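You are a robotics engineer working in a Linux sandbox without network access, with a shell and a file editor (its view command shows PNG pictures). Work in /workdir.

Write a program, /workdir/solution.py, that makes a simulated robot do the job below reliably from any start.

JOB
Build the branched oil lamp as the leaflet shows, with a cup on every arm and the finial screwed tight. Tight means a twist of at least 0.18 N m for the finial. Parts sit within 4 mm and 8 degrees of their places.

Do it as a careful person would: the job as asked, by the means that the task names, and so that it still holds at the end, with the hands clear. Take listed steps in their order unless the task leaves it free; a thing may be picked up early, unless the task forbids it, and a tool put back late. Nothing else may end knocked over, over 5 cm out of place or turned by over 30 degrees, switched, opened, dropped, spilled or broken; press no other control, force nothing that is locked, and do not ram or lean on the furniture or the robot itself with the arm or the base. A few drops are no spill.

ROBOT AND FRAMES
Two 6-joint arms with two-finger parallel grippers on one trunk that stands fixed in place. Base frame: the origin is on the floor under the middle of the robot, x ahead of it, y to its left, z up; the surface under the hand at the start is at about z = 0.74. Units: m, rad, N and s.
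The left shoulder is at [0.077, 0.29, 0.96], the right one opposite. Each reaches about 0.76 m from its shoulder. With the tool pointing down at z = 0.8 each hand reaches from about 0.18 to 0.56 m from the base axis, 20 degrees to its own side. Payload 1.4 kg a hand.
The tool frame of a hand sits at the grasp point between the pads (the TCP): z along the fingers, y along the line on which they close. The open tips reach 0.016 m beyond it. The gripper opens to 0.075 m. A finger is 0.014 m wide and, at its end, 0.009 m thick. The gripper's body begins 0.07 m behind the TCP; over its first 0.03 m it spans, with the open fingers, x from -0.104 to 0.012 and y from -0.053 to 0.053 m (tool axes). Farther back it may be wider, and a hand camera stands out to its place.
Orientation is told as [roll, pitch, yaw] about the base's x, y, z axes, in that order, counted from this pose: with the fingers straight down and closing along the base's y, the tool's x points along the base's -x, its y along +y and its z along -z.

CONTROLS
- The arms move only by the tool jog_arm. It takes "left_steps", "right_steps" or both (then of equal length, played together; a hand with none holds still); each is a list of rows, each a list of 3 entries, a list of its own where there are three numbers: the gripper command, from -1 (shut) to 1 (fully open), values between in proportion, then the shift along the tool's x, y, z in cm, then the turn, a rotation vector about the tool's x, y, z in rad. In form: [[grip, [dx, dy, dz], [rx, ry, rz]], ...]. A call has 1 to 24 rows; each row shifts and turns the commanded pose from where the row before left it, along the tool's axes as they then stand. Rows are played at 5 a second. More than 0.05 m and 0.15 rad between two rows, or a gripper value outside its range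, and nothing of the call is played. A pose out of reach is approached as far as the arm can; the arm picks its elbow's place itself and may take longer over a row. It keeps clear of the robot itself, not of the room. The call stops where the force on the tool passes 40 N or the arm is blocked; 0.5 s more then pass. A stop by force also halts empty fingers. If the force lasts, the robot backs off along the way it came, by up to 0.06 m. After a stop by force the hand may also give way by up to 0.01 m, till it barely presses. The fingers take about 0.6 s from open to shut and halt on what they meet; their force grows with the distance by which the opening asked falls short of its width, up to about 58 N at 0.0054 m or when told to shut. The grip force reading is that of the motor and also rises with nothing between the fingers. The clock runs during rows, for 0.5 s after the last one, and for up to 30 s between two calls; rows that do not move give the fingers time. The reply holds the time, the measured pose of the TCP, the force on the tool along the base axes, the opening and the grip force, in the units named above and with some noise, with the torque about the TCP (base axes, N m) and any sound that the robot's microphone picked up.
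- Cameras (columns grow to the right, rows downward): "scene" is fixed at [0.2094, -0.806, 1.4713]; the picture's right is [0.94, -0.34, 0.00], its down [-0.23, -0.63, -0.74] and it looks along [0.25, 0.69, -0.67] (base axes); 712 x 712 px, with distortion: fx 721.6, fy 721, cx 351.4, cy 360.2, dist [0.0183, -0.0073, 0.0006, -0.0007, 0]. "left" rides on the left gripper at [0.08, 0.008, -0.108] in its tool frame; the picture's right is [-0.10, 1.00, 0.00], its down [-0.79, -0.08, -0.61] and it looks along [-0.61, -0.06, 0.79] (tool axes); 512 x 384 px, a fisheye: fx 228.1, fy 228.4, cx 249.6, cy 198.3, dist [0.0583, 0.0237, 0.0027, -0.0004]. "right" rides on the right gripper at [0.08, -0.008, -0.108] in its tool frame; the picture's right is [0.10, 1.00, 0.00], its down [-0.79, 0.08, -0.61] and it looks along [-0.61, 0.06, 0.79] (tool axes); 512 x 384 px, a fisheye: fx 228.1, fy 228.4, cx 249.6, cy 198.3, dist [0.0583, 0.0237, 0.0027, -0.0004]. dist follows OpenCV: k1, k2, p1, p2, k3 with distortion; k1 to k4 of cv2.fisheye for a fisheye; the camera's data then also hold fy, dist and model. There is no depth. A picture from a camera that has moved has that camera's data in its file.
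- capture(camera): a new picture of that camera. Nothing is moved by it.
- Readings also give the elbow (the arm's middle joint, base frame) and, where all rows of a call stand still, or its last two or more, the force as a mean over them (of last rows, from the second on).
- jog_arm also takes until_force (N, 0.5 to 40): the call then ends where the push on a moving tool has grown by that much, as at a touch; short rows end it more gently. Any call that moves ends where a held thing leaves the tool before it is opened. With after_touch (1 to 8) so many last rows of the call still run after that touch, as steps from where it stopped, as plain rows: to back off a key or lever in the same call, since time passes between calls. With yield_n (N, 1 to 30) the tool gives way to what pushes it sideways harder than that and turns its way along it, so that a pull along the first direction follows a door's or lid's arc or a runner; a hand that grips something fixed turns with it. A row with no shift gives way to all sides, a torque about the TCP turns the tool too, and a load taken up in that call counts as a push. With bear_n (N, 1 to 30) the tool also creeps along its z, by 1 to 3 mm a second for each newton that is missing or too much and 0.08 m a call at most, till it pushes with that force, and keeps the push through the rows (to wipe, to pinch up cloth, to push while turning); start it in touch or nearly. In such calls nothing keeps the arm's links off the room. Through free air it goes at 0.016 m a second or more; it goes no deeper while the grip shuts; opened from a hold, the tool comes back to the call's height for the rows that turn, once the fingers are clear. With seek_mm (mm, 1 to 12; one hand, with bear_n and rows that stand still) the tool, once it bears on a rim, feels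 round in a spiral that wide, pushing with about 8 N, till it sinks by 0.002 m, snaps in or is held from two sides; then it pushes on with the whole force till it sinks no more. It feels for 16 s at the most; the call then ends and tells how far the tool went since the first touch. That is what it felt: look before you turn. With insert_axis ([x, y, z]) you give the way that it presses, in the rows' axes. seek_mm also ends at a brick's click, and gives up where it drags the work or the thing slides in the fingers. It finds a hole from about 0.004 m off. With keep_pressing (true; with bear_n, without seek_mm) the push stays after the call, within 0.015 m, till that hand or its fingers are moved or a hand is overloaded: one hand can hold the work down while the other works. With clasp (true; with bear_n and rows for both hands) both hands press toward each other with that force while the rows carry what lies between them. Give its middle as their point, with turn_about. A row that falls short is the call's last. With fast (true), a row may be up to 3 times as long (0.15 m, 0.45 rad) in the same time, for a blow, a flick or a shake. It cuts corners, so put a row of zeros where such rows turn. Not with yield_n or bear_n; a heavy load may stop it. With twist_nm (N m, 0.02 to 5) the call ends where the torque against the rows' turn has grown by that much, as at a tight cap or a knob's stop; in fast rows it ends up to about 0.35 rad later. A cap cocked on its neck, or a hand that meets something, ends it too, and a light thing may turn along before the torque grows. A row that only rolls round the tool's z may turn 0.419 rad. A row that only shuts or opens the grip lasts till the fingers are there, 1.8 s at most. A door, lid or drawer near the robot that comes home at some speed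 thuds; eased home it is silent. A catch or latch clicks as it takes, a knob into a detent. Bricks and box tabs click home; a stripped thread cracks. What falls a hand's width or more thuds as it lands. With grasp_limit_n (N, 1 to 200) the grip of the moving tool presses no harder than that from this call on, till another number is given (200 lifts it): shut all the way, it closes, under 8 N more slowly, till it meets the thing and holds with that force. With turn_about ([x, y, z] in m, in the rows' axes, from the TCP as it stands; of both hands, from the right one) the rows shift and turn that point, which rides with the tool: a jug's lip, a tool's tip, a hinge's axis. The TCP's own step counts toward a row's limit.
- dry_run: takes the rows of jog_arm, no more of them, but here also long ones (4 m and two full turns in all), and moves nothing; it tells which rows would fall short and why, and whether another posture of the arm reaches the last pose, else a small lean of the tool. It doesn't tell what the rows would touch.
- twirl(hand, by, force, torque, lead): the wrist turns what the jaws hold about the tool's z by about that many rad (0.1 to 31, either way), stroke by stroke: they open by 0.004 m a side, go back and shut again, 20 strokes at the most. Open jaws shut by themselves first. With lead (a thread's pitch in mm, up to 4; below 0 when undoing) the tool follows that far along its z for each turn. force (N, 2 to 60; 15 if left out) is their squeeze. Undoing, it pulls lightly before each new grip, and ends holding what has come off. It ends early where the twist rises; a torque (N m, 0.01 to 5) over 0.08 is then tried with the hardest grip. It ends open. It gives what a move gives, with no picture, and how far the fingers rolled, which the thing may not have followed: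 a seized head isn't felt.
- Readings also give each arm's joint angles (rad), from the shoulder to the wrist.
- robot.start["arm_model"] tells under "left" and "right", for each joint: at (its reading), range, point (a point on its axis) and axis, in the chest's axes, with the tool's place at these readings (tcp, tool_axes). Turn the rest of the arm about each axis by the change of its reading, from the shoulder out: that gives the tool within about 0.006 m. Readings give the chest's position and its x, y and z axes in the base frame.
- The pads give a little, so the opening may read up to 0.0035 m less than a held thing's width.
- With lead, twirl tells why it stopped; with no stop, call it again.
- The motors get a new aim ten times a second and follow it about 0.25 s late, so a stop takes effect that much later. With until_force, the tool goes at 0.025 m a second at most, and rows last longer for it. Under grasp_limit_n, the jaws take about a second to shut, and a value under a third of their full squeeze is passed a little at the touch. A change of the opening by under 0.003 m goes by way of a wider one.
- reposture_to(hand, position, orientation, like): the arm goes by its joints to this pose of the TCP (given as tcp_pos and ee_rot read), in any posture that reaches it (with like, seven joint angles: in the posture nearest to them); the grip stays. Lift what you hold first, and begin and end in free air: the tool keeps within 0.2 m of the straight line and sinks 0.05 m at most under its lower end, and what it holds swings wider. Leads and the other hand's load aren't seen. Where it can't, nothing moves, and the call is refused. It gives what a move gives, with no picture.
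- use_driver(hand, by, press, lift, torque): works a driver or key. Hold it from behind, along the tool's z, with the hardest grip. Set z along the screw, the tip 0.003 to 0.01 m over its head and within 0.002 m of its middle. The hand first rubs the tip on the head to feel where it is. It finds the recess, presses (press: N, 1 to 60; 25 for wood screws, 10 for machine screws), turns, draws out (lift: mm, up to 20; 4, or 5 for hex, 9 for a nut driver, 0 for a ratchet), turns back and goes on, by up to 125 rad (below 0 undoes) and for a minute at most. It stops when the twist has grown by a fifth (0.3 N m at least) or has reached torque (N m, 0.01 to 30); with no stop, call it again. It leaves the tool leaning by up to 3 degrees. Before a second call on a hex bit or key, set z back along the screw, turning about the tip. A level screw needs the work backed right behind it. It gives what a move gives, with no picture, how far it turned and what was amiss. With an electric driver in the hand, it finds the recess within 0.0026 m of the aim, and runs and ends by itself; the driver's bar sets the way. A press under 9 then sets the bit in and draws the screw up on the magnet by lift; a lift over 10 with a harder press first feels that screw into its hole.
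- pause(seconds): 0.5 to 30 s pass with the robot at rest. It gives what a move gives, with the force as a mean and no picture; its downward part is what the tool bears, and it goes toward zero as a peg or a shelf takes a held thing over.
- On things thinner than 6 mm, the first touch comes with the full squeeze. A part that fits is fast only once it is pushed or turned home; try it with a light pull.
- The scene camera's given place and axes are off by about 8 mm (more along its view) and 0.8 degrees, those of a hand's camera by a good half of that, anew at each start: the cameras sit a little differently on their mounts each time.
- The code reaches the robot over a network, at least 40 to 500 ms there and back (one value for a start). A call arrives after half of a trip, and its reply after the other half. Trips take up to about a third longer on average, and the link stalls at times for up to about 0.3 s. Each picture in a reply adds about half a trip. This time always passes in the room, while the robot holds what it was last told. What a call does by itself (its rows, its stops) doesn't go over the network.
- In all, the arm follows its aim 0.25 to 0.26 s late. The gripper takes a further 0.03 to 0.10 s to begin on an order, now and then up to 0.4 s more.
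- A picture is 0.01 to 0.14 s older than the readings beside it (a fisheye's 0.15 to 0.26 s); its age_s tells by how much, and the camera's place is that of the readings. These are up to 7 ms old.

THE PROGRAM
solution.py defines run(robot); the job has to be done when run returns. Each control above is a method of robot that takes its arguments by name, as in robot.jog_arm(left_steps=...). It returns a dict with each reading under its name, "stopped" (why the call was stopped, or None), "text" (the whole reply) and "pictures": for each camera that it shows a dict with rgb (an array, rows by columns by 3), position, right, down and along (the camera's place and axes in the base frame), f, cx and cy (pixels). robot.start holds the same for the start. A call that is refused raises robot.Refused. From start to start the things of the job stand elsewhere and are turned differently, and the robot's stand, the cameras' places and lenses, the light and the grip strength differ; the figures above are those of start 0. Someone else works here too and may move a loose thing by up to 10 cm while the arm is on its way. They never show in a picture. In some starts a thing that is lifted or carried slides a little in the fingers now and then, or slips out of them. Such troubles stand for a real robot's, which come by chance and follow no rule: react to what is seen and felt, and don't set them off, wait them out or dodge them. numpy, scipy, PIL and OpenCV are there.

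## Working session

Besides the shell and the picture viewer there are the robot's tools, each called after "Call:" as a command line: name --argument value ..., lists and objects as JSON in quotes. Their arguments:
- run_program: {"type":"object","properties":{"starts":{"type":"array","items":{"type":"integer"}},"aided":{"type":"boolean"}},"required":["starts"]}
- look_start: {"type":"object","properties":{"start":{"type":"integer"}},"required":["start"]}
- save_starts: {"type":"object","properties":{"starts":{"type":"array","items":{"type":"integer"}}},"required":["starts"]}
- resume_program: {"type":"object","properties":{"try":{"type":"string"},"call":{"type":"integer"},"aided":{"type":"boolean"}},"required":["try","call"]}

Start 0 reads:
t: 0.0
left_tcp_pos: [0.3061, 0.133, 0.9923]
left_ee_rot: [-0.007, -0.002, 0.0]
left_contact_force: [-0.8, 1.3, 0.2]
left_torque: [-0.02, 0.0, 0.03]
left_width: 0.0752
left_finger_force: 0.1
left_joint angles: [0.52, 0.237, 0.0, 1.51, 1.389, 1.566, 0.52]
left_elbow: [0.1286, 0.2578, 1.2191]
right_tcp_pos: [0.3102, -0.1218, 0.9635]
right_ee_rot: [0.01, -0.002, 0.004]
right_contact_force: [-0.8, -0.4, 0.0]
right_torque: [0.02, 0.01, 0.0]
right_width: 0.0749
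right_finger_force: 0.0
right_joint angles: [0.541, 0.271, 0.0, 1.583, 1.283, 1.562, 0.538]
right_elbow: [0.1383, -0.2565, 1.214]
chest position: [-0.0, 0.0, 0.96]
chest axes: [[1.0, 0.0, 0.0], [0.0, 1.0, 0.0], [0.0, 0.0, 1.0]]
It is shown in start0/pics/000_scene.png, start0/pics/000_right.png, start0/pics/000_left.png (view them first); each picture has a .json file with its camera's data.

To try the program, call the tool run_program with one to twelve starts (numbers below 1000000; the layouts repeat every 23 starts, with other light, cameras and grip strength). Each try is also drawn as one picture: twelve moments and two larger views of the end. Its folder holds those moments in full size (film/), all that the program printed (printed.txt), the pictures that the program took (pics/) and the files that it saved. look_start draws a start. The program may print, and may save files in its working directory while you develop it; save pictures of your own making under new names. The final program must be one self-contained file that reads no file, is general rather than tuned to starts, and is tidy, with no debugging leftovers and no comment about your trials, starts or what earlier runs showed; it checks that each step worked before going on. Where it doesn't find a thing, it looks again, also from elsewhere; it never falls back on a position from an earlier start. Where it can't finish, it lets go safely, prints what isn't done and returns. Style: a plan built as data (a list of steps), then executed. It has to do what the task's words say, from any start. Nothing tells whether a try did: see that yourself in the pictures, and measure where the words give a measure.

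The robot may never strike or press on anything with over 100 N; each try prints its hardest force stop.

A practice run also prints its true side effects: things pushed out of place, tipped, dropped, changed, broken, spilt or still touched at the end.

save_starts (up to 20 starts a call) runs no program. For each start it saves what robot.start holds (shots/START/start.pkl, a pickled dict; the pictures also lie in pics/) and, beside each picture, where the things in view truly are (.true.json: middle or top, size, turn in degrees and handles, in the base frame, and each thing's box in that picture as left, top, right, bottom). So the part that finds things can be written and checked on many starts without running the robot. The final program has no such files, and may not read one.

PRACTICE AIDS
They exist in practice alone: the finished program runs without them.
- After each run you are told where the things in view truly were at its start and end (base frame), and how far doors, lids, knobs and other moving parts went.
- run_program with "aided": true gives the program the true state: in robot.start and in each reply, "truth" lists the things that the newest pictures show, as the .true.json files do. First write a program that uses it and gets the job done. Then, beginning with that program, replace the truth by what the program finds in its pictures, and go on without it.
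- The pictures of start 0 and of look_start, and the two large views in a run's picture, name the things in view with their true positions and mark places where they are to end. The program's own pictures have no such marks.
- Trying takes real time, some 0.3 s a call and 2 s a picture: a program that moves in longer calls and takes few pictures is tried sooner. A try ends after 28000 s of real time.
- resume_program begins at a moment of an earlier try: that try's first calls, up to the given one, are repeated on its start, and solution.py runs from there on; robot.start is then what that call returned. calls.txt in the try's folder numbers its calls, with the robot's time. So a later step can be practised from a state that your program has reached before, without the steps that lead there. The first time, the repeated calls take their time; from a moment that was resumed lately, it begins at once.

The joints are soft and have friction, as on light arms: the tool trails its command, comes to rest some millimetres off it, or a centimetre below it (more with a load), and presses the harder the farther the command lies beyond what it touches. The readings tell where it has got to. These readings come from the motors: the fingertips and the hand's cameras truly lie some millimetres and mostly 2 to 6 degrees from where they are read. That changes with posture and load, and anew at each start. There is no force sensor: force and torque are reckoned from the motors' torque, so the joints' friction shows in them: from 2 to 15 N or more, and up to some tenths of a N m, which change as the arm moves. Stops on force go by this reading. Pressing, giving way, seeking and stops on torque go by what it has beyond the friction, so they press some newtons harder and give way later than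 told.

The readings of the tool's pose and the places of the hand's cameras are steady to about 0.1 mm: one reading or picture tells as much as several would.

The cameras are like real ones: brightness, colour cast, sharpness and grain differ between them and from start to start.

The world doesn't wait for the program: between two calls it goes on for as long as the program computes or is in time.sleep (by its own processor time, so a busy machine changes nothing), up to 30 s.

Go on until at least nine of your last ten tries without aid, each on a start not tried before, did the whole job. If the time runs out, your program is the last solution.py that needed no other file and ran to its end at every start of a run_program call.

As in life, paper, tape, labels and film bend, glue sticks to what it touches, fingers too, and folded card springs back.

```bash
cd /workdir; ls -laR . | head -50; cat start0/pics/*.json; nproc; free -g; python3 -c "import cv2, numpy, scipy; print(cv2.__version__, numpy.__version__, scipy.__version__)"; pip list 2>/dev/null
```

```text
.:
total 16
drwxr-xr-x  4 agent agent 4096 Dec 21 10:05 .
drwxr-xr-x 22 root  root  4096 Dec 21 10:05 ..
drwxr-xr-x  2 agent agent 4096 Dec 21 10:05 pics
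drwxr-xr-x  3 agent agent 4096 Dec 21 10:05 start0

./pics:
total 8
drwxr-xr-x 2 agent agent 4096 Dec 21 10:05 .
drwxr-xr-x 4 agent agent 4096 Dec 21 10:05 ..

./start0:
total 12
drwxr-xr-x 3 agent agent 4096 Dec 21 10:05 .
drwxr-xr-x 4 agent agent 4096 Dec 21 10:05 ..
drwxr-xr-x 2 agent agent 4096 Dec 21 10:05 pics

./start0/pics:
total 1256
drwxr-xr-x 2 agent agent   4096 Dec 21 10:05 .
drwxr-xr-x 3 agent agent   4096 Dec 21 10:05 ..
-rw-r--r-- 1 agent agent    272 Jan  1  1970 000_left.json
-rw-r--r-- 1 agent agent 291884 Jan  1  1970 000_left.png
-rw-r--r-- 1 agent agent    275 Jan  1  1970 000_right.json
-rw-r--r-- 1 agent agent 285136 Jan  1  1970 000_right.png
-rw-r--r-- 1 agent agent    275 Jan  1  1970 000_scene.json
-rw-r--r-- 1 agent agent 682053 Jan  1  1970 000_scene.png
{"position": [0.2259, 0.1419, 1.0995], "right": [0.097, 0.9953, -0.006], "down": [0.7857, -0.0729, 0.6143], "along": [0.611, -0.0643, -0.789], "f": 228.1, "cx": 249.6, "cy": 198.3, "fy": 228.4, "dist": [0.0583, 0.0237, 0.0027, -0.0004], "model": "fisheye", "age_s": 0.225}{"position": [0.2305, -0.1318, 1.0712], "right": [-0.1013, 0.9948, 0.0106], "down": [0.7854, 0.0734, 0.6146], "along": [0.6106, 0.0705, -0.7887], "f": 228.1, "cx": 249.6, "cy": 198.3, "fy": 228.4, "dist": [0.0583, 0.0237, 0.0027, -0.0004], "model": "fisheye", "age_s": 0.192}{"position": [0.2094, -0.806, 1.4713], "right": [0.9389, -0.3443, 0.0], "down": [-0.2316, -0.6314, -0.74], "along": [0.2548, 0.6948, -0.6726], "f": 721.6, "cx": 351.4, "cy": 360.2, "fy": 721.0, "dist": [0.0183, -0.0073, 0.0006, -0.0007, 0], "model": "radial", "age_s": 0.058}2
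               total        used        free      shared  buff/cache   available
Mem:               3           0           3           0           0           3
Swap:              0           0           0
4.12.0 2.3.5 1.16.1
```

View /workdir/start0/pics/000_scene.png

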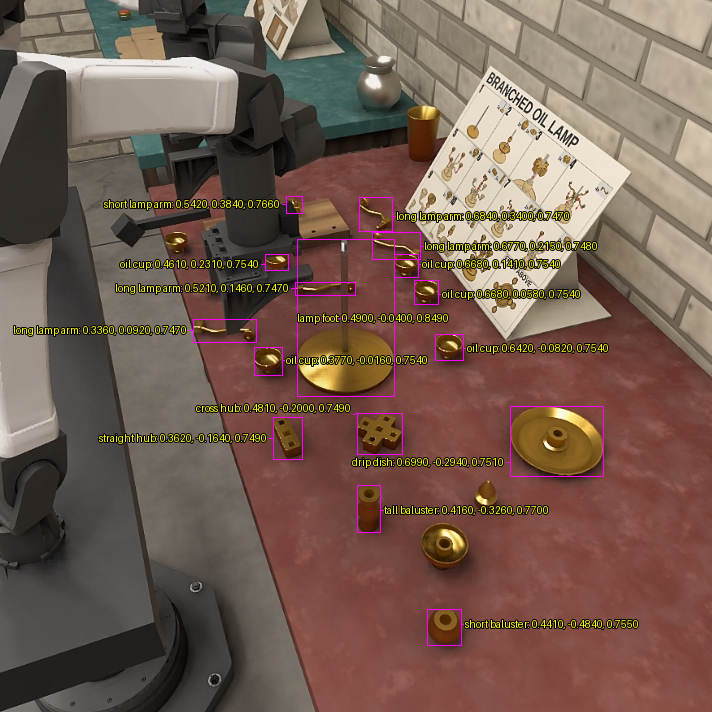

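View /workdir/start0/pics/000_right.png

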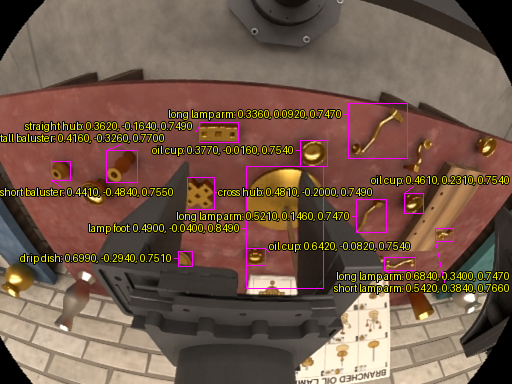

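View /workdir/start0/pics/000_left.png

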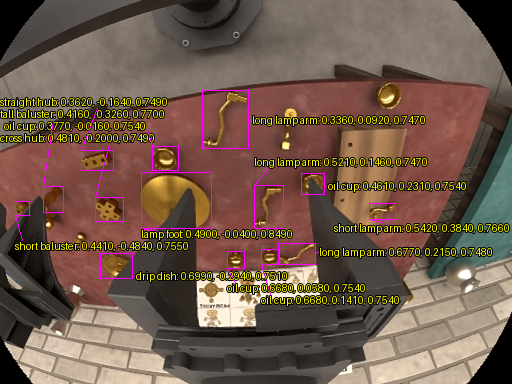

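Call:
save_starts --starts '[0,1,2,3,4,5,6,7,8,9,10,11]'

```text
shots/0: start.pkl, pics/000_scene.true.json, pics/000_right.true.json, pics/000_left.true.json
shots/1: start.pkl, pics/000_scene.true.json, pics/000_right.true.json, pics/000_left.true.json
shots/2: start.pkl, pics/000_scene.true.json, pics/000_right.true.json, pics/000_left.true.json
shots/3: start.pkl, pics/000_scene.true.json, pics/000_right.true.json, pics/000_left.true.json
shots/4: start.pkl, pics/000_scene.true.json, pics/000_right.true.json, pics/000_left.true.json
shots/5: start.pkl, pics/000_scene.true.json, pics/000_right.true.json, pics/000_left.true.json
shots/6: start.pkl, pics/000_scene.true.json, pics/000_right.true.json, pics/000_left.true.json
shots/7: start.pkl, pics/000_scene.true.json, pics/000_right.true.json, pics/000_left.true.json
shots/8: start.pkl, pics/000_scene.true.json, pics/000_right.true.json, pics/000_left.true.json
shots/9: start.pkl, pics/000_scene.true.json, pics/000_right.true.json, pics/000_left.true.json
shots/10: start.pkl, pics/000_scene.true.json, pics/000_right.true.json, pics/000_left.true.json
shots/11: start.pkl, pics/000_scene.true.json, pics/000_right.true.json, pics/000_left.true.json
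```

```bash
cd /workdir; ls -R shots/0; for c in scene right left; do echo; echo $c; cat shots/0/pics/000_$c.true.json; done; python3 -c "
import pickle
d=pickle.load(open('shots/0/start.pkl','rb'))
for k,v in d.items():
    if k=='pictures':
        for c,p in v.items(): print(c,{a:(b.shape if a=='rgb' else b) for a,b in p.items()})
    else: print(k,repr(v))
"
```

```text
shots/0:
pics
start.pkl

shots/0/pics:
000_left.json
000_left.png
000_left.true.json
000_right.json
000_right.png
000_right.true.json
000_scene.json
000_scene.png
000_scene.true.json

scene
{"time_s": 0.0, "things": [{"name": "lamp foot", "centre": [0.49, -0.04, 0.849], "size": [0.146, 0.146, 0.218], "yaw": -90.0, "tilt": 0, "foot_top_z": [0.74, 0.958], "box": [297, 239, 394, 396]}, {"name": "drip dish", "centre": [0.699, -0.294, 0.751], "size": [0.123, 0.12, 0.022], "yaw": 126.0, "tilt": 0, "foot_top_z": [0.74, 0.762], "box": [510, 406, 603, 476]}, {"name": "short baluster", "centre": [0.441, -0.484, 0.755], "size": [0.036, 0.036, 0.03], "yaw": -53.0, "tilt": 0, "foot_top_z": [0.74, 0.77], "box": [427, 609, 461, 645]}, {"name": "cross hub", "centre": [0.481, -0.2, 0.749], "size": [0.058, 0.058, 0.018], "yaw": -50.0, "tilt": 0, "foot_top_z": [0.74, 0.758], "box": [357, 413, 402, 454]}, {"name": "long lamp arm", "centre": [0.521, 0.146, 0.747], "size": [0.1, 0.019, 0.049], "yaw": -10.0, "tilt": 81, "foot_top_z": [0.734, 0.76], "box": [295, 282, 355, 295]}, {"name": "oil cup", "centre": [0.377, -0.016, 0.754], "size": [0.041, 0.041, 0.028], "yaw": -92.0, "tilt": 0, "foot_top_z": [0.74, 0.768], "box": [254, 347, 282, 375]}, {"name": "long lamp arm", "centre": [0.684, 0.34, 0.747], "size": [0.1, 0.019, 0.049], "yaw": 108.0, "tilt": 81, "foot_top_z": [0.734, 0.76], "box": [359, 197, 392, 231]}, {"name":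 "oil cup", "centre": [0.461, 0.231, 0.754], "size": [0.041, 0.041, 0.028], "yaw": -161.0, "tilt": 0, "foot_top_z": [0.74, 0.768], "box": [265, 254, 288, 270]}, {"name": "long lamp arm", "centre": [0.677, 0.215, 0.748], "size": [0.1, 0.019, 0.049], "yaw": 133.0, "tilt": 90, "foot_top_z": [0.736, 0.759], "box": [372, 232, 420, 259]}, {"name": "oil cup", "centre": [0.642, -0.082, 0.754], "size": [0.041, 0.041, 0.028], "yaw": -145.0, "tilt": 0, "foot_top_z": [0.74, 0.768], "box": [435, 334, 463, 360]}, {"name": "long lamp arm", "centre": [0.336, 0.092, 0.747], "size": [0.1, 0.019, 0.049], "yaw": -26.0, "tilt": 81, "foot_top_z": [0.734, 0.76], "box": [193, 319, 256, 342]}, {"name": "oil cup", "centre": [0.668, 0.058, 0.754], "size": [0.041, 0.041, 0.028], "yaw": -154.0, "tilt": 0, "foot_top_z": [0.74, 0.768], "box": [414, 280, 438, 304]}, {"name": "tall baluster", "centre": [0.416, -0.326, 0.77], "size": [0.027, 0.027, 0.06], "yaw": 58.0, "tilt": 0, "foot_top_z": [0.74, 0.8], "box": [357, 485, 380, 532]}, {"name": "straight hub", "centre": [0.362, -0.164, 0.749], "size": [0.058, 0.022, 0.018], "yaw": -88.0, "tilt": 0, "foot_top_z": [0.74, 0.758], "box": [273, 417, 302, 459]}, {"name": "short lamp arm", "centre": [0.542, 0.384, 0.766], "size": [0.064, 0.019, 0.049], "yaw": -89.0, "tilt": 9, "foot_top_z": [0.739, 0.793], "box": [286, 196, 302, 213]}, {"name": "oil cup", "centre": [0.668, 0.141, 0.754], "size": [0.041, 0.041, 0.028], "yaw": 155.0, "tilt": 0, "foot_top_z": [0.74, 0.768], "box": [394, 254, 418, 277]}]}
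right
{"time_s": 0.0, "things": [{"name": "lamp foot", "centre": [0.49, -0.04, 0.849], "size": [0.146, 0.146, 0.218], "yaw": -90.0, "tilt": 0, "foot_top_z": [0.74, 0.958], "box": [246, 166, 323, 288]}, {"name": "drip dish", "centre": [0.699, -0.294, 0.751], "size": [0.123, 0.12, 0.022], "yaw": 126.0, "tilt": 0, "foot_top_z": [0.74, 0.762], "box": [178, 251, 192, 266]}, {"name": "short baluster", "centre": [0.441, -0.484, 0.755], "size": [0.036, 0.036, 0.03], "yaw": -53.0, "tilt": 0, "foot_top_z": [0.74, 0.77], "box": [51, 161, 70, 180]}, {"name": "cross hub", "centre": [0.481, -0.2, 0.749], "size": [0.058, 0.058, 0.018], "yaw": -50.0, "tilt": 0, "foot_top_z": [0.74, 0.758], "box": [187, 177, 214, 209]}, {"name": "long lamp arm", "centre": [0.521, 0.146, 0.747], "size": [0.1, 0.019, 0.049], "yaw": -10.0, "tilt": 81, "foot_top_z": [0.734, 0.76], "box": [356, 199, 386, 232]}, {"name": "oil cup", "centre": [0.377, -0.016, 0.754], "size": [0.041, 0.041, 0.028], "yaw": -92.0, "tilt": 0, "foot_top_z": [0.74, 0.768], "box": [300, 140, 327, 166]}, {"name": "long lamp arm", "centre": [0.684, 0.34, 0.747], "size": [0.1, 0.019, 0.049], "yaw": 108.0, "tilt": 81, "foot_top_z": [0.734, 0.76], "box": [384, 257, 415, 270]}, {"name": "oil cup", "centre": [0.461, 0.231, 0.754], "size": [0.041, 0.041, 0.028], "yaw": -161.0, "tilt": 0, "foot_top_z": [0.74, 0.768], "box": [404, 193, 423, 213]}, {"name": "long lamp arm", "centre": [0.677, 0.215, 0.748], "size": [0.1, 0.019, 0.049], "yaw": 133.0, "tilt": 90, "foot_top_z": [0.736, 0.759]}, {"name": "oil cup", "centre": [0.642, -0.082, 0.754], "size": [0.041, 0.041, 0.028], "yaw": -145.0, "tilt": 0, "foot_top_z": [0.74, 0.768], "box": [246, 248, 265, 265]}, {"name": "long lamp arm", "centre": [0.336, 0.092, 0.747], "size": [0.1, 0.019, 0.049], "yaw":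 -26.0, "tilt": 81, "foot_top_z": [0.734, 0.76], "box": [348, 103, 407, 158]}, {"name": "oil cup", "centre": [0.668, 0.058, 0.754], "size": [0.041, 0.041, 0.028], "yaw": -154.0, "tilt": 0, "foot_top_z": [0.74, 0.768]}, {"name": "tall baluster", "centre": [0.416, -0.326, 0.77], "size": [0.027, 0.027, 0.06], "yaw": 58.0, "tilt": 0, "foot_top_z": [0.74, 0.8], "box": [106, 150, 137, 182]}, {"name": "straight hub", "centre": [0.362, -0.164, 0.749], "size": [0.058, 0.022, 0.018], "yaw": -88.0, "tilt": 0, "foot_top_z": [0.74, 0.758], "box": [199, 122, 238, 142]}, {"name": "short lamp arm", "centre": [0.542, 0.384, 0.766], "size": [0.064, 0.019, 0.049], "yaw": -89.0, "tilt": 9, "foot_top_z": [0.739, 0.793], "box": [435, 228, 453, 241]}, {"name": "oil cup", "centre": [0.668, 0.141, 0.754], "size": [0.041, 0.041, 0.028], "yaw": 155.0, "tilt": 0, "foot_top_z": [0.74, 0.768]}]}
left
{"time_s": 0.0, "things": [{"name": "lamp foot", "centre": [0.49, -0.04, 0.849], "size": [0.146, 0.146, 0.218], "yaw": -90.0, "tilt": 0, "foot_top_z": [0.74, 0.958], "box": [141, 172, 211, 228]}, {"name": "drip dish", "centre": [0.699, -0.294, 0.751], "size": [0.123, 0.12, 0.022], "yaw": 126.0, "tilt": 0, "foot_top_z": [0.74, 0.762], "box": [100, 253, 132, 278]}, {"name": "short baluster", "centre": [0.441, -0.484, 0.755], "size": [0.036, 0.036, 0.03], "yaw": -53.0, "tilt": 0, "foot_top_z": [0.74, 0.77], "box": [15, 201, 29, 215]}, {"name": "cross hub", "centre": [0.481, -0.2, 0.749], "size": [0.058, 0.058, 0.018], "yaw": -50.0, "tilt": 0, "foot_top_z": [0.74, 0.758], "box": [95, 197, 123, 221]}, {"name": "long lamp arm", "centre": [0.521, 0.146, 0.747], "size": [0.1, 0.019, 0.049], "yaw": -10.0, "tilt": 81, "foot_top_z": [0.734, 0.76], "box": [254, 185, 283, 228]}, {"name": "oil cup", "centre": [0.377,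 -0.016, 0.754], "size": [0.041, 0.041, 0.028], "yaw": -92.0, "tilt": 0, "foot_top_z": [0.74, 0.768], "box": [152, 146, 178, 170]}, {"name": "long lamp arm", "centre": [0.684, 0.34, 0.747], "size": [0.1, 0.019, 0.049], "yaw": 108.0, "tilt": 81, "foot_top_z": [0.734, 0.76]}, {"name": "oil cup", "centre": [0.461, 0.231, 0.754], "size": [0.041, 0.041, 0.028], "yaw": -161.0, "tilt": 0, "foot_top_z": [0.74, 0.768], "box": [301, 173, 324, 194]}, {"name": "long lamp arm", "centre": [0.677, 0.215, 0.748], "size": [0.1, 0.019, 0.049], "yaw": 133.0, "tilt": 90, "foot_top_z": [0.736, 0.759], "box": [278, 243, 315, 264]}, {"name": "oil cup", "centre": [0.642, -0.082, 0.754], "size": [0.041, 0.041, 0.028], "yaw": -145.0, "tilt": 0, "foot_top_z": [0.74, 0.768]}, {"name": "long lamp arm", "centre": [0.336, 0.092, 0.747], "size": [0.1, 0.019, 0.049], "yaw": -26.0, "tilt": 81, "foot_top_z": [0.734, 0.76], "box": [202, 90, 248, 148]}, {"name": "oil cup", "centre": [0.668, 0.058, 0.754], "size": [0.041, 0.041, 0.028], "yaw": -154.0, "tilt": 0, "foot_top_z": [0.74, 0.768], "box": [227, 251, 244, 268]}, {"name": "tall baluster", "centre": [0.416, -0.326, 0.77], "size": [0.027, 0.027, 0.06], "yaw": 58.0, "tilt": 0, "foot_top_z": [0.74, 0.8], "box": [43, 186, 63, 212]}, {"name": "straight hub", "centre": [0.362, -0.164, 0.749], "size": [0.058, 0.022, 0.018], "yaw": -88.0, "tilt": 0, "foot_top_z": [0.74, 0.758], "box": [81, 150, 113, 170]}, {"name": "short lamp arm", "centre": [0.542, 0.384, 0.766], "size": [0.064, 0.019, 0.049], "yaw": -89.0, "tilt": 9, "foot_top_z": [0.739, 0.793], "box": [369, 203, 395, 219]}, {"name": "oil cup", "centre": [0.668, 0.141, 0.754], "size": [0.041, 0.041, 0.028], "yaw": 155.0, "tilt": 0, "foot_top_z": [0.74, 0.768], "box": [261, 249, 279, 264]}]}stopped None
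text 't: 0.0\nleft_tcp_pos: [0.3061, 0.133, 0.9923]\nleft_ee_rot: [-0.007, -0.002, 0.0]\nleft_contact_force: [-0.8, 1.3, 0.2]\nleft_torque: [-0.02, 0.0, 0.03]\nleft_width: 0.0752\nleft_finger_force: 0.1\nleft_joint angles: [0.52, 0.237, 0.0, 1.51, 1.389, 1.566, 0.52]\nleft_elbow: [0.1286, 0.2578, 1.2191]\nright_tcp_pos: [0.3102, -0.1218, 0.9635]\nright_ee_rot: [0.01, -0.002, 0.004]\nright_contact_force: [-0.8, -0.4, 0.0]\nright_torque: [0.02, 0.01, 0.0]\nright_width: 0.0749\nright_finger_force: 0.0\nright_joint angles: [0.541, 0.271, 0.0, 1.583, 1.283, 1.562, 0.538]\nright_elbow: [0.1383, -0.2565, 1.214]\nchest position: [-0.0, 0.0, 0.96]\nchest axes: [[1.0, 0.0, 0.0], [0.0, 1.0, 0.0], [0.0, 0.0, 1.0]]'
t 0.0
left_tcp_pos [0.3061, 0.133, 0.9923]
left_ee_rot [-0.007, -0.002, 0.0]
left_contact_force [-0.8, 1.3, 0.2]
left_torque [-0.02, 0.0, 0.03]
left_width 0.0752
left_finger_force 0.1
left_joint angles [0.52, 0.237, 0.0, 1.51, 1.389, 1.566, 0.52]
left_elbow [0.1286, 0.2578, 1.2191]
right_tcp_pos [0.3102, -0.1218, 0.9635]
right_ee_rot [0.01, -0.002, 0.004]
right_contact_force [-0.8, -0.4, 0.0]
right_torque [0.02, 0.01, 0.0]
right_width 0.0749
right_finger_force 0.0
right_joint angles [0.541, 0.271, 0.0, 1.583, 1.283, 1.562, 0.538]
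right_elbow [0.1383, -0.2565, 1.214]
chest position [-0.0, 0.0, 0.96]
chest axes [[1.0, 0.0, 0.0], [0.0, 1.0, 0.0], [0.0, 0.0, 1.0]]
scene {'position': array([ 0.2094, -0.806 ,  1.4713]), 'right': array([ 0.9389, -0.3443,  0.    ]), 'down': array([-0.2316, -0.6314, -0.74  ]), 'along': array([ 0.2548,  0.6948, -0.6726]), 'f': 721.6, 'cx': 351.4, 'cy': 360.2, 'fy': 721.0, 'dist': array([ 0.0183, -0.0073,  0.0006, -0.0007,  0.    ]), 'model': 'radial', 'age_s': 0.058, 'rgb': (712, 712, 3)}
right {'position': array([ 0.2305, -0.1318,  1.0712]), 'right': array([-0.1013,  0.9948,  0.0106]), 'down': array([0.7854, 0.0734, 0.6146]), 'along': array([ 0.6106,  0.0705, -0.7887]), 'f': 228.1, 'cx': 249.6, 'cy': 198.3, 'fy': 228.4, 'dist': array([ 0.0583,  0.0237,  0.0027, -0.0004]), 'model': 'fisheye', 'age_s': 0.192, 'rgb': (384, 512, 3)}
left {'position': array([0.2259, 0.1419, 1.0995]), 'right': array([ 0.097 ,  0.9953, -0.006 ]), 'down': array([ 0.7857, -0.0729,  0.6143]), 'along': array([ 0.611 , -0.0643, -0.789 ]), 'f': 228.1, 'cx': 249.6, 'cy': 198.3, 'fy': 228.4, 'dist': array([ 0.0583,  0.0237,  0.0027, -0.0004]), 'model': 'fisheye', 'age_s': 0.225, 'rgb': (384, 512, 3)}
arm_model {'left': {'at': [0.51993, 0.23736, 0.0, 1.50988, 1.38981, 1.56539, 0.51941], 'range': [[-2.58309, 3.01942], [-1.53589, 2.05949], [0.0, 0.0], [0.03491, 3.05433], [-1.53589, 1.53589], [0.03491, 3.10669], [-2.05949, 2.05949]], 'point': [[0.06, 0.3, -0.0409], [0.0773, 0.29, 0.0], [0.0773, 0.29, 0.0], [0.1312, 0.2592, 0.2566], [0.3497, 0.1342, 0.2727], [0.3843, 0.1144, 0.1989], [0.35, 0.1338, 0.1634]], 'axis': [[0.0, 0.0, -1.0], [0.4968, 0.8679, 0.0], [0.0, 0.0, 0.0], [0.4968, 0.8679, 0.0], [0.4968, 0.8679, 0.0], [0.8679, -0.4968, 0.0046], [-0.0013, 0.007, 1.0]], 'slides': [False, False, False, False,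 False, False, False], 'tcp': [0.3062, 0.1329, 0.0323], 'tool_axes': [[-1.0, 0.0005, -0.0013], [0.0005, 1.0, -0.007], [0.0013, -0.007, -1.0]]}, 'right': {'at': [0.54035, 0.27035, 0.0, 1.58284, 1.28247, 1.56259, 0.53756], 'range': [[-2.58309, 3.01942], [-1.53589, 2.05949], [0.0, 0.0], [0.03491, 3.05433], [-1.53589, 1.53589], [0.03491, 3.10669], [-2.05949, 2.05949]], 'point': [[0.06, -0.3, -0.0409], [0.0771, -0.2897, 0.0], [0.0771, -0.2897, 0.0], [0.1376, -0.2534, 0.2544], [0.3537, -0.1238, 0.2438], [0.388, -0.1032, 0.17], [0.3541, -0.1232, 0.1345]], 'axis': [[0.0, 0.0, 1.0], [-0.5145, 0.8575, 0.0], [0.0, 0.0, 0.0], [-0.5145, 0.8575, 0.0], [-0.5145, 0.8575, 0.0], [-0.8575, -0.5145, -0.006], [0.001, 0.0101, -1.0]], 'slides': [False, False, False, False, False, False, False], 'tcp': [0.3103, -0.122, 0.0034], 'tool_axes': [[-1.0, -0.0028, -0.001], [-0.0028, 0.9999, 0.0101], [0.001, 0.0101, -1.0]]}}
```

View /workdir/shots/0/pics/000_scene.png

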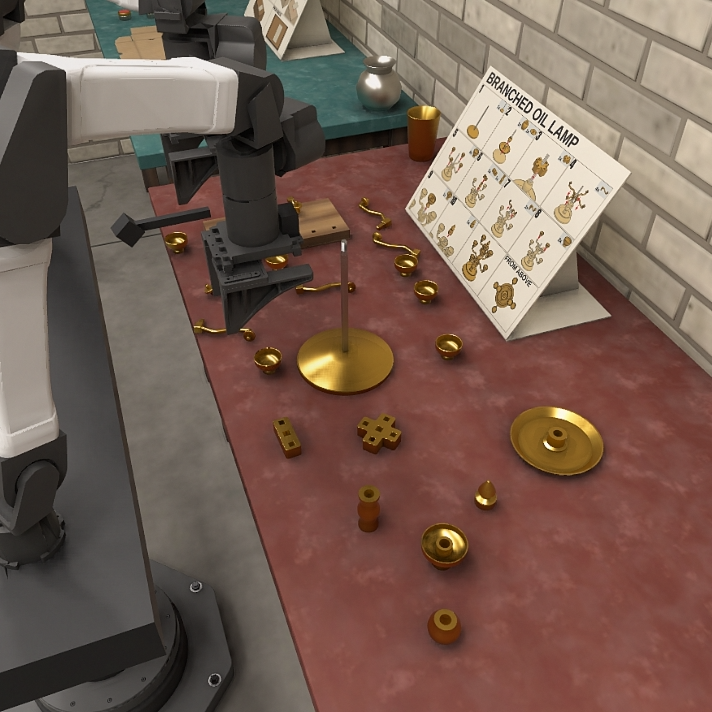

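```bash
cd /workdir; mkdir -p v; python3 -c "
import cv2, numpy as np
im=cv2.imread('shots/0/pics/000_scene.png')
src=np.float32([[491,66],[631,171],[507,337],[406,211]])
dst=np.float32([[0,0],[1200,0],[1200,900],[0,900]])
H=cv2.getPerspectiveTransform(src,dst)
cv2.imwrite('v/leaf.png',cv2.warpPerspective(im,H,(1200,900),flags=cv2.INTER_CUBIC))
ims=[cv2.imread(f'shots/{i}/pics/000_scene.png') for i in range(1,7)]
cv2.imwrite('v/m1.png',np.vstack([np.hstack(ims[:3]),np.hstack(ims[3:])]))
ims=[cv2.imread(f'shots/{i}/pics/000_scene.png') for i in range(6,12)]
cv2.imwrite('v/m2.png',np.vstack([np.hstack(ims[:3]),np.hstack(ims[3:])]))
"
```

```text
(no output)
```

View /workdir/v/leaf.png

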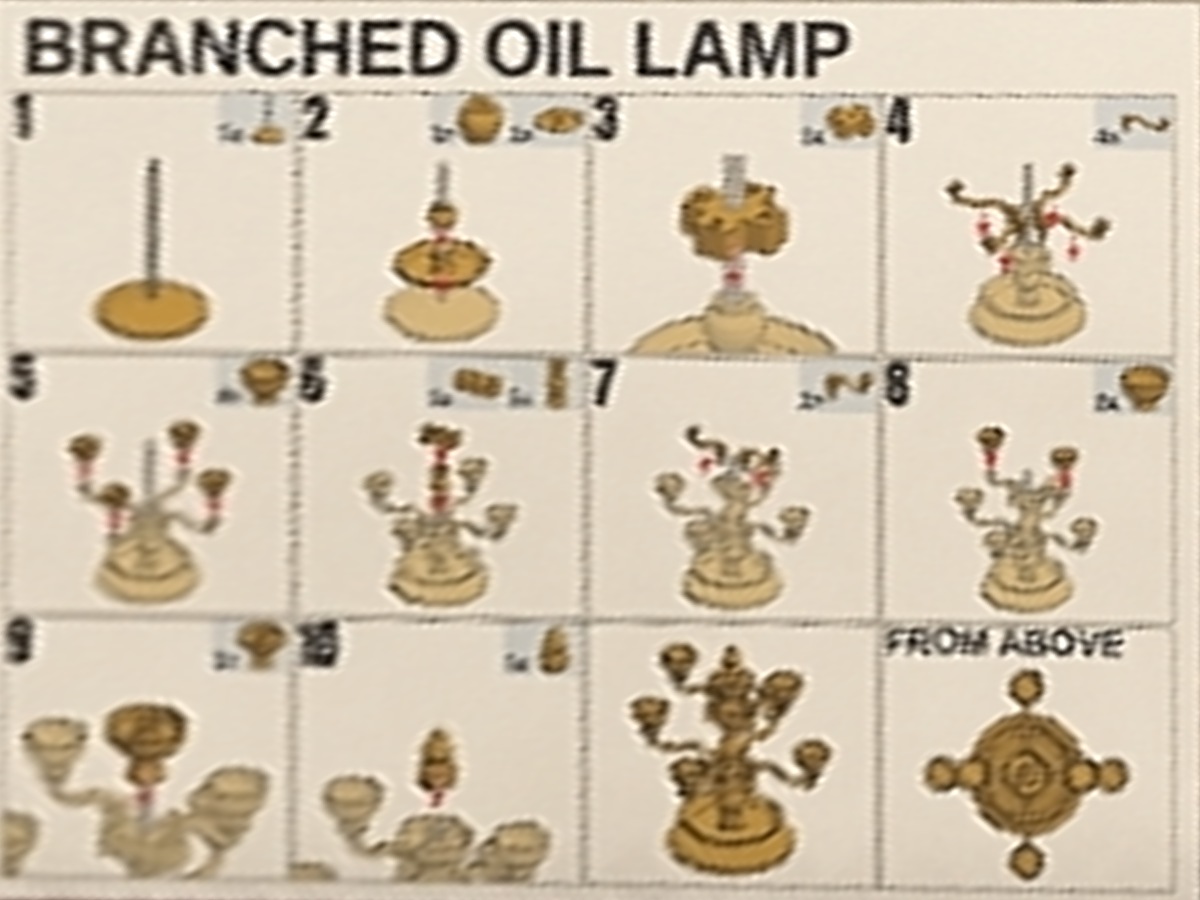

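View /workdir/v/m1.png

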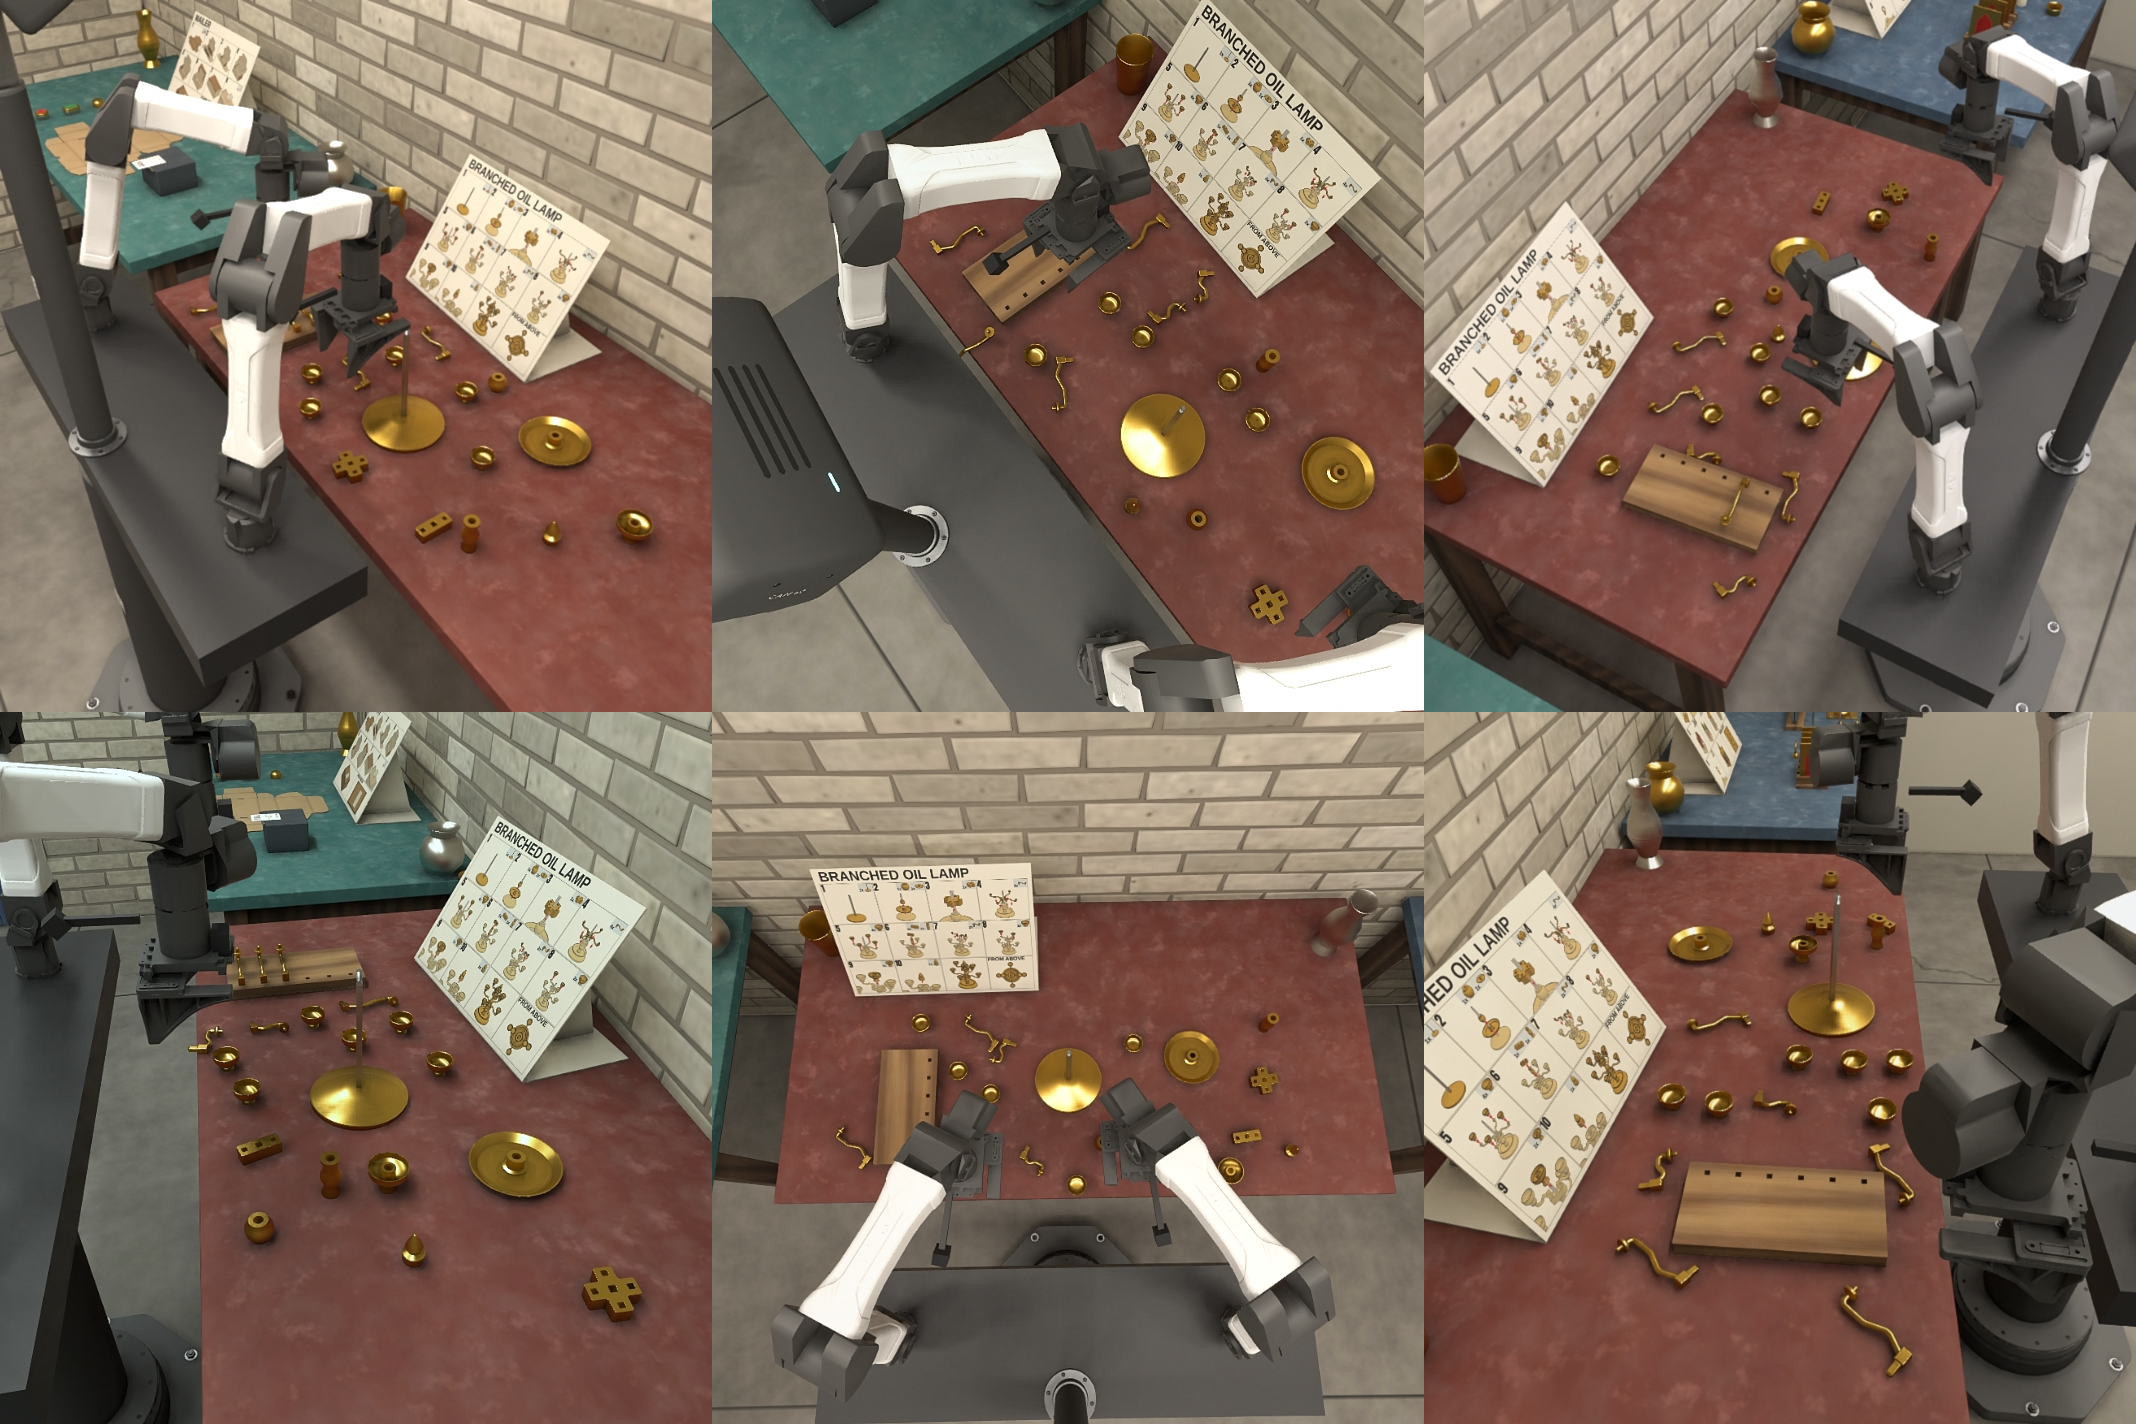

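Call:
save_starts --starts '[12,13,14,15,16,17,18,19,20,21,22]'

```text
shots/12: start.pkl, pics/000_scene.true.json, pics/000_right.true.json, pics/000_left.true.json
shots/13: start.pkl, pics/000_scene.true.json, pics/000_right.true.json, pics/000_left.true.json
shots/14: start.pkl, pics/000_scene.true.json, pics/000_right.true.json, pics/000_left.true.json
shots/15: start.pkl, pics/000_scene.true.json, pics/000_right.true.json, pics/000_left.true.json
shots/16: start.pkl, pics/000_scene.true.json, pics/000_right.true.json, pics/000_left.true.json
shots/17: start.pkl, pics/000_scene.true.json, pics/000_right.true.json, pics/000_left.true.json
shots/18: start.pkl, pics/000_scene.true.json, pics/000_right.true.json, pics/000_left.true.json
shots/19: start.pkl, pics/000_scene.true.json, pics/000_right.true.json, pics/000_left.true.json
shots/20: start.pkl, pics/000_scene.true.json, pics/000_right.true.json, pics/000_left.true.json
shots/21: start.pkl, pics/000_scene.true.json, pics/000_right.true.json, pics/000_left.true.json
shots/22: start.pkl, pics/000_scene.true.json, pics/000_right.true.json, pics/000_left.true.json
```

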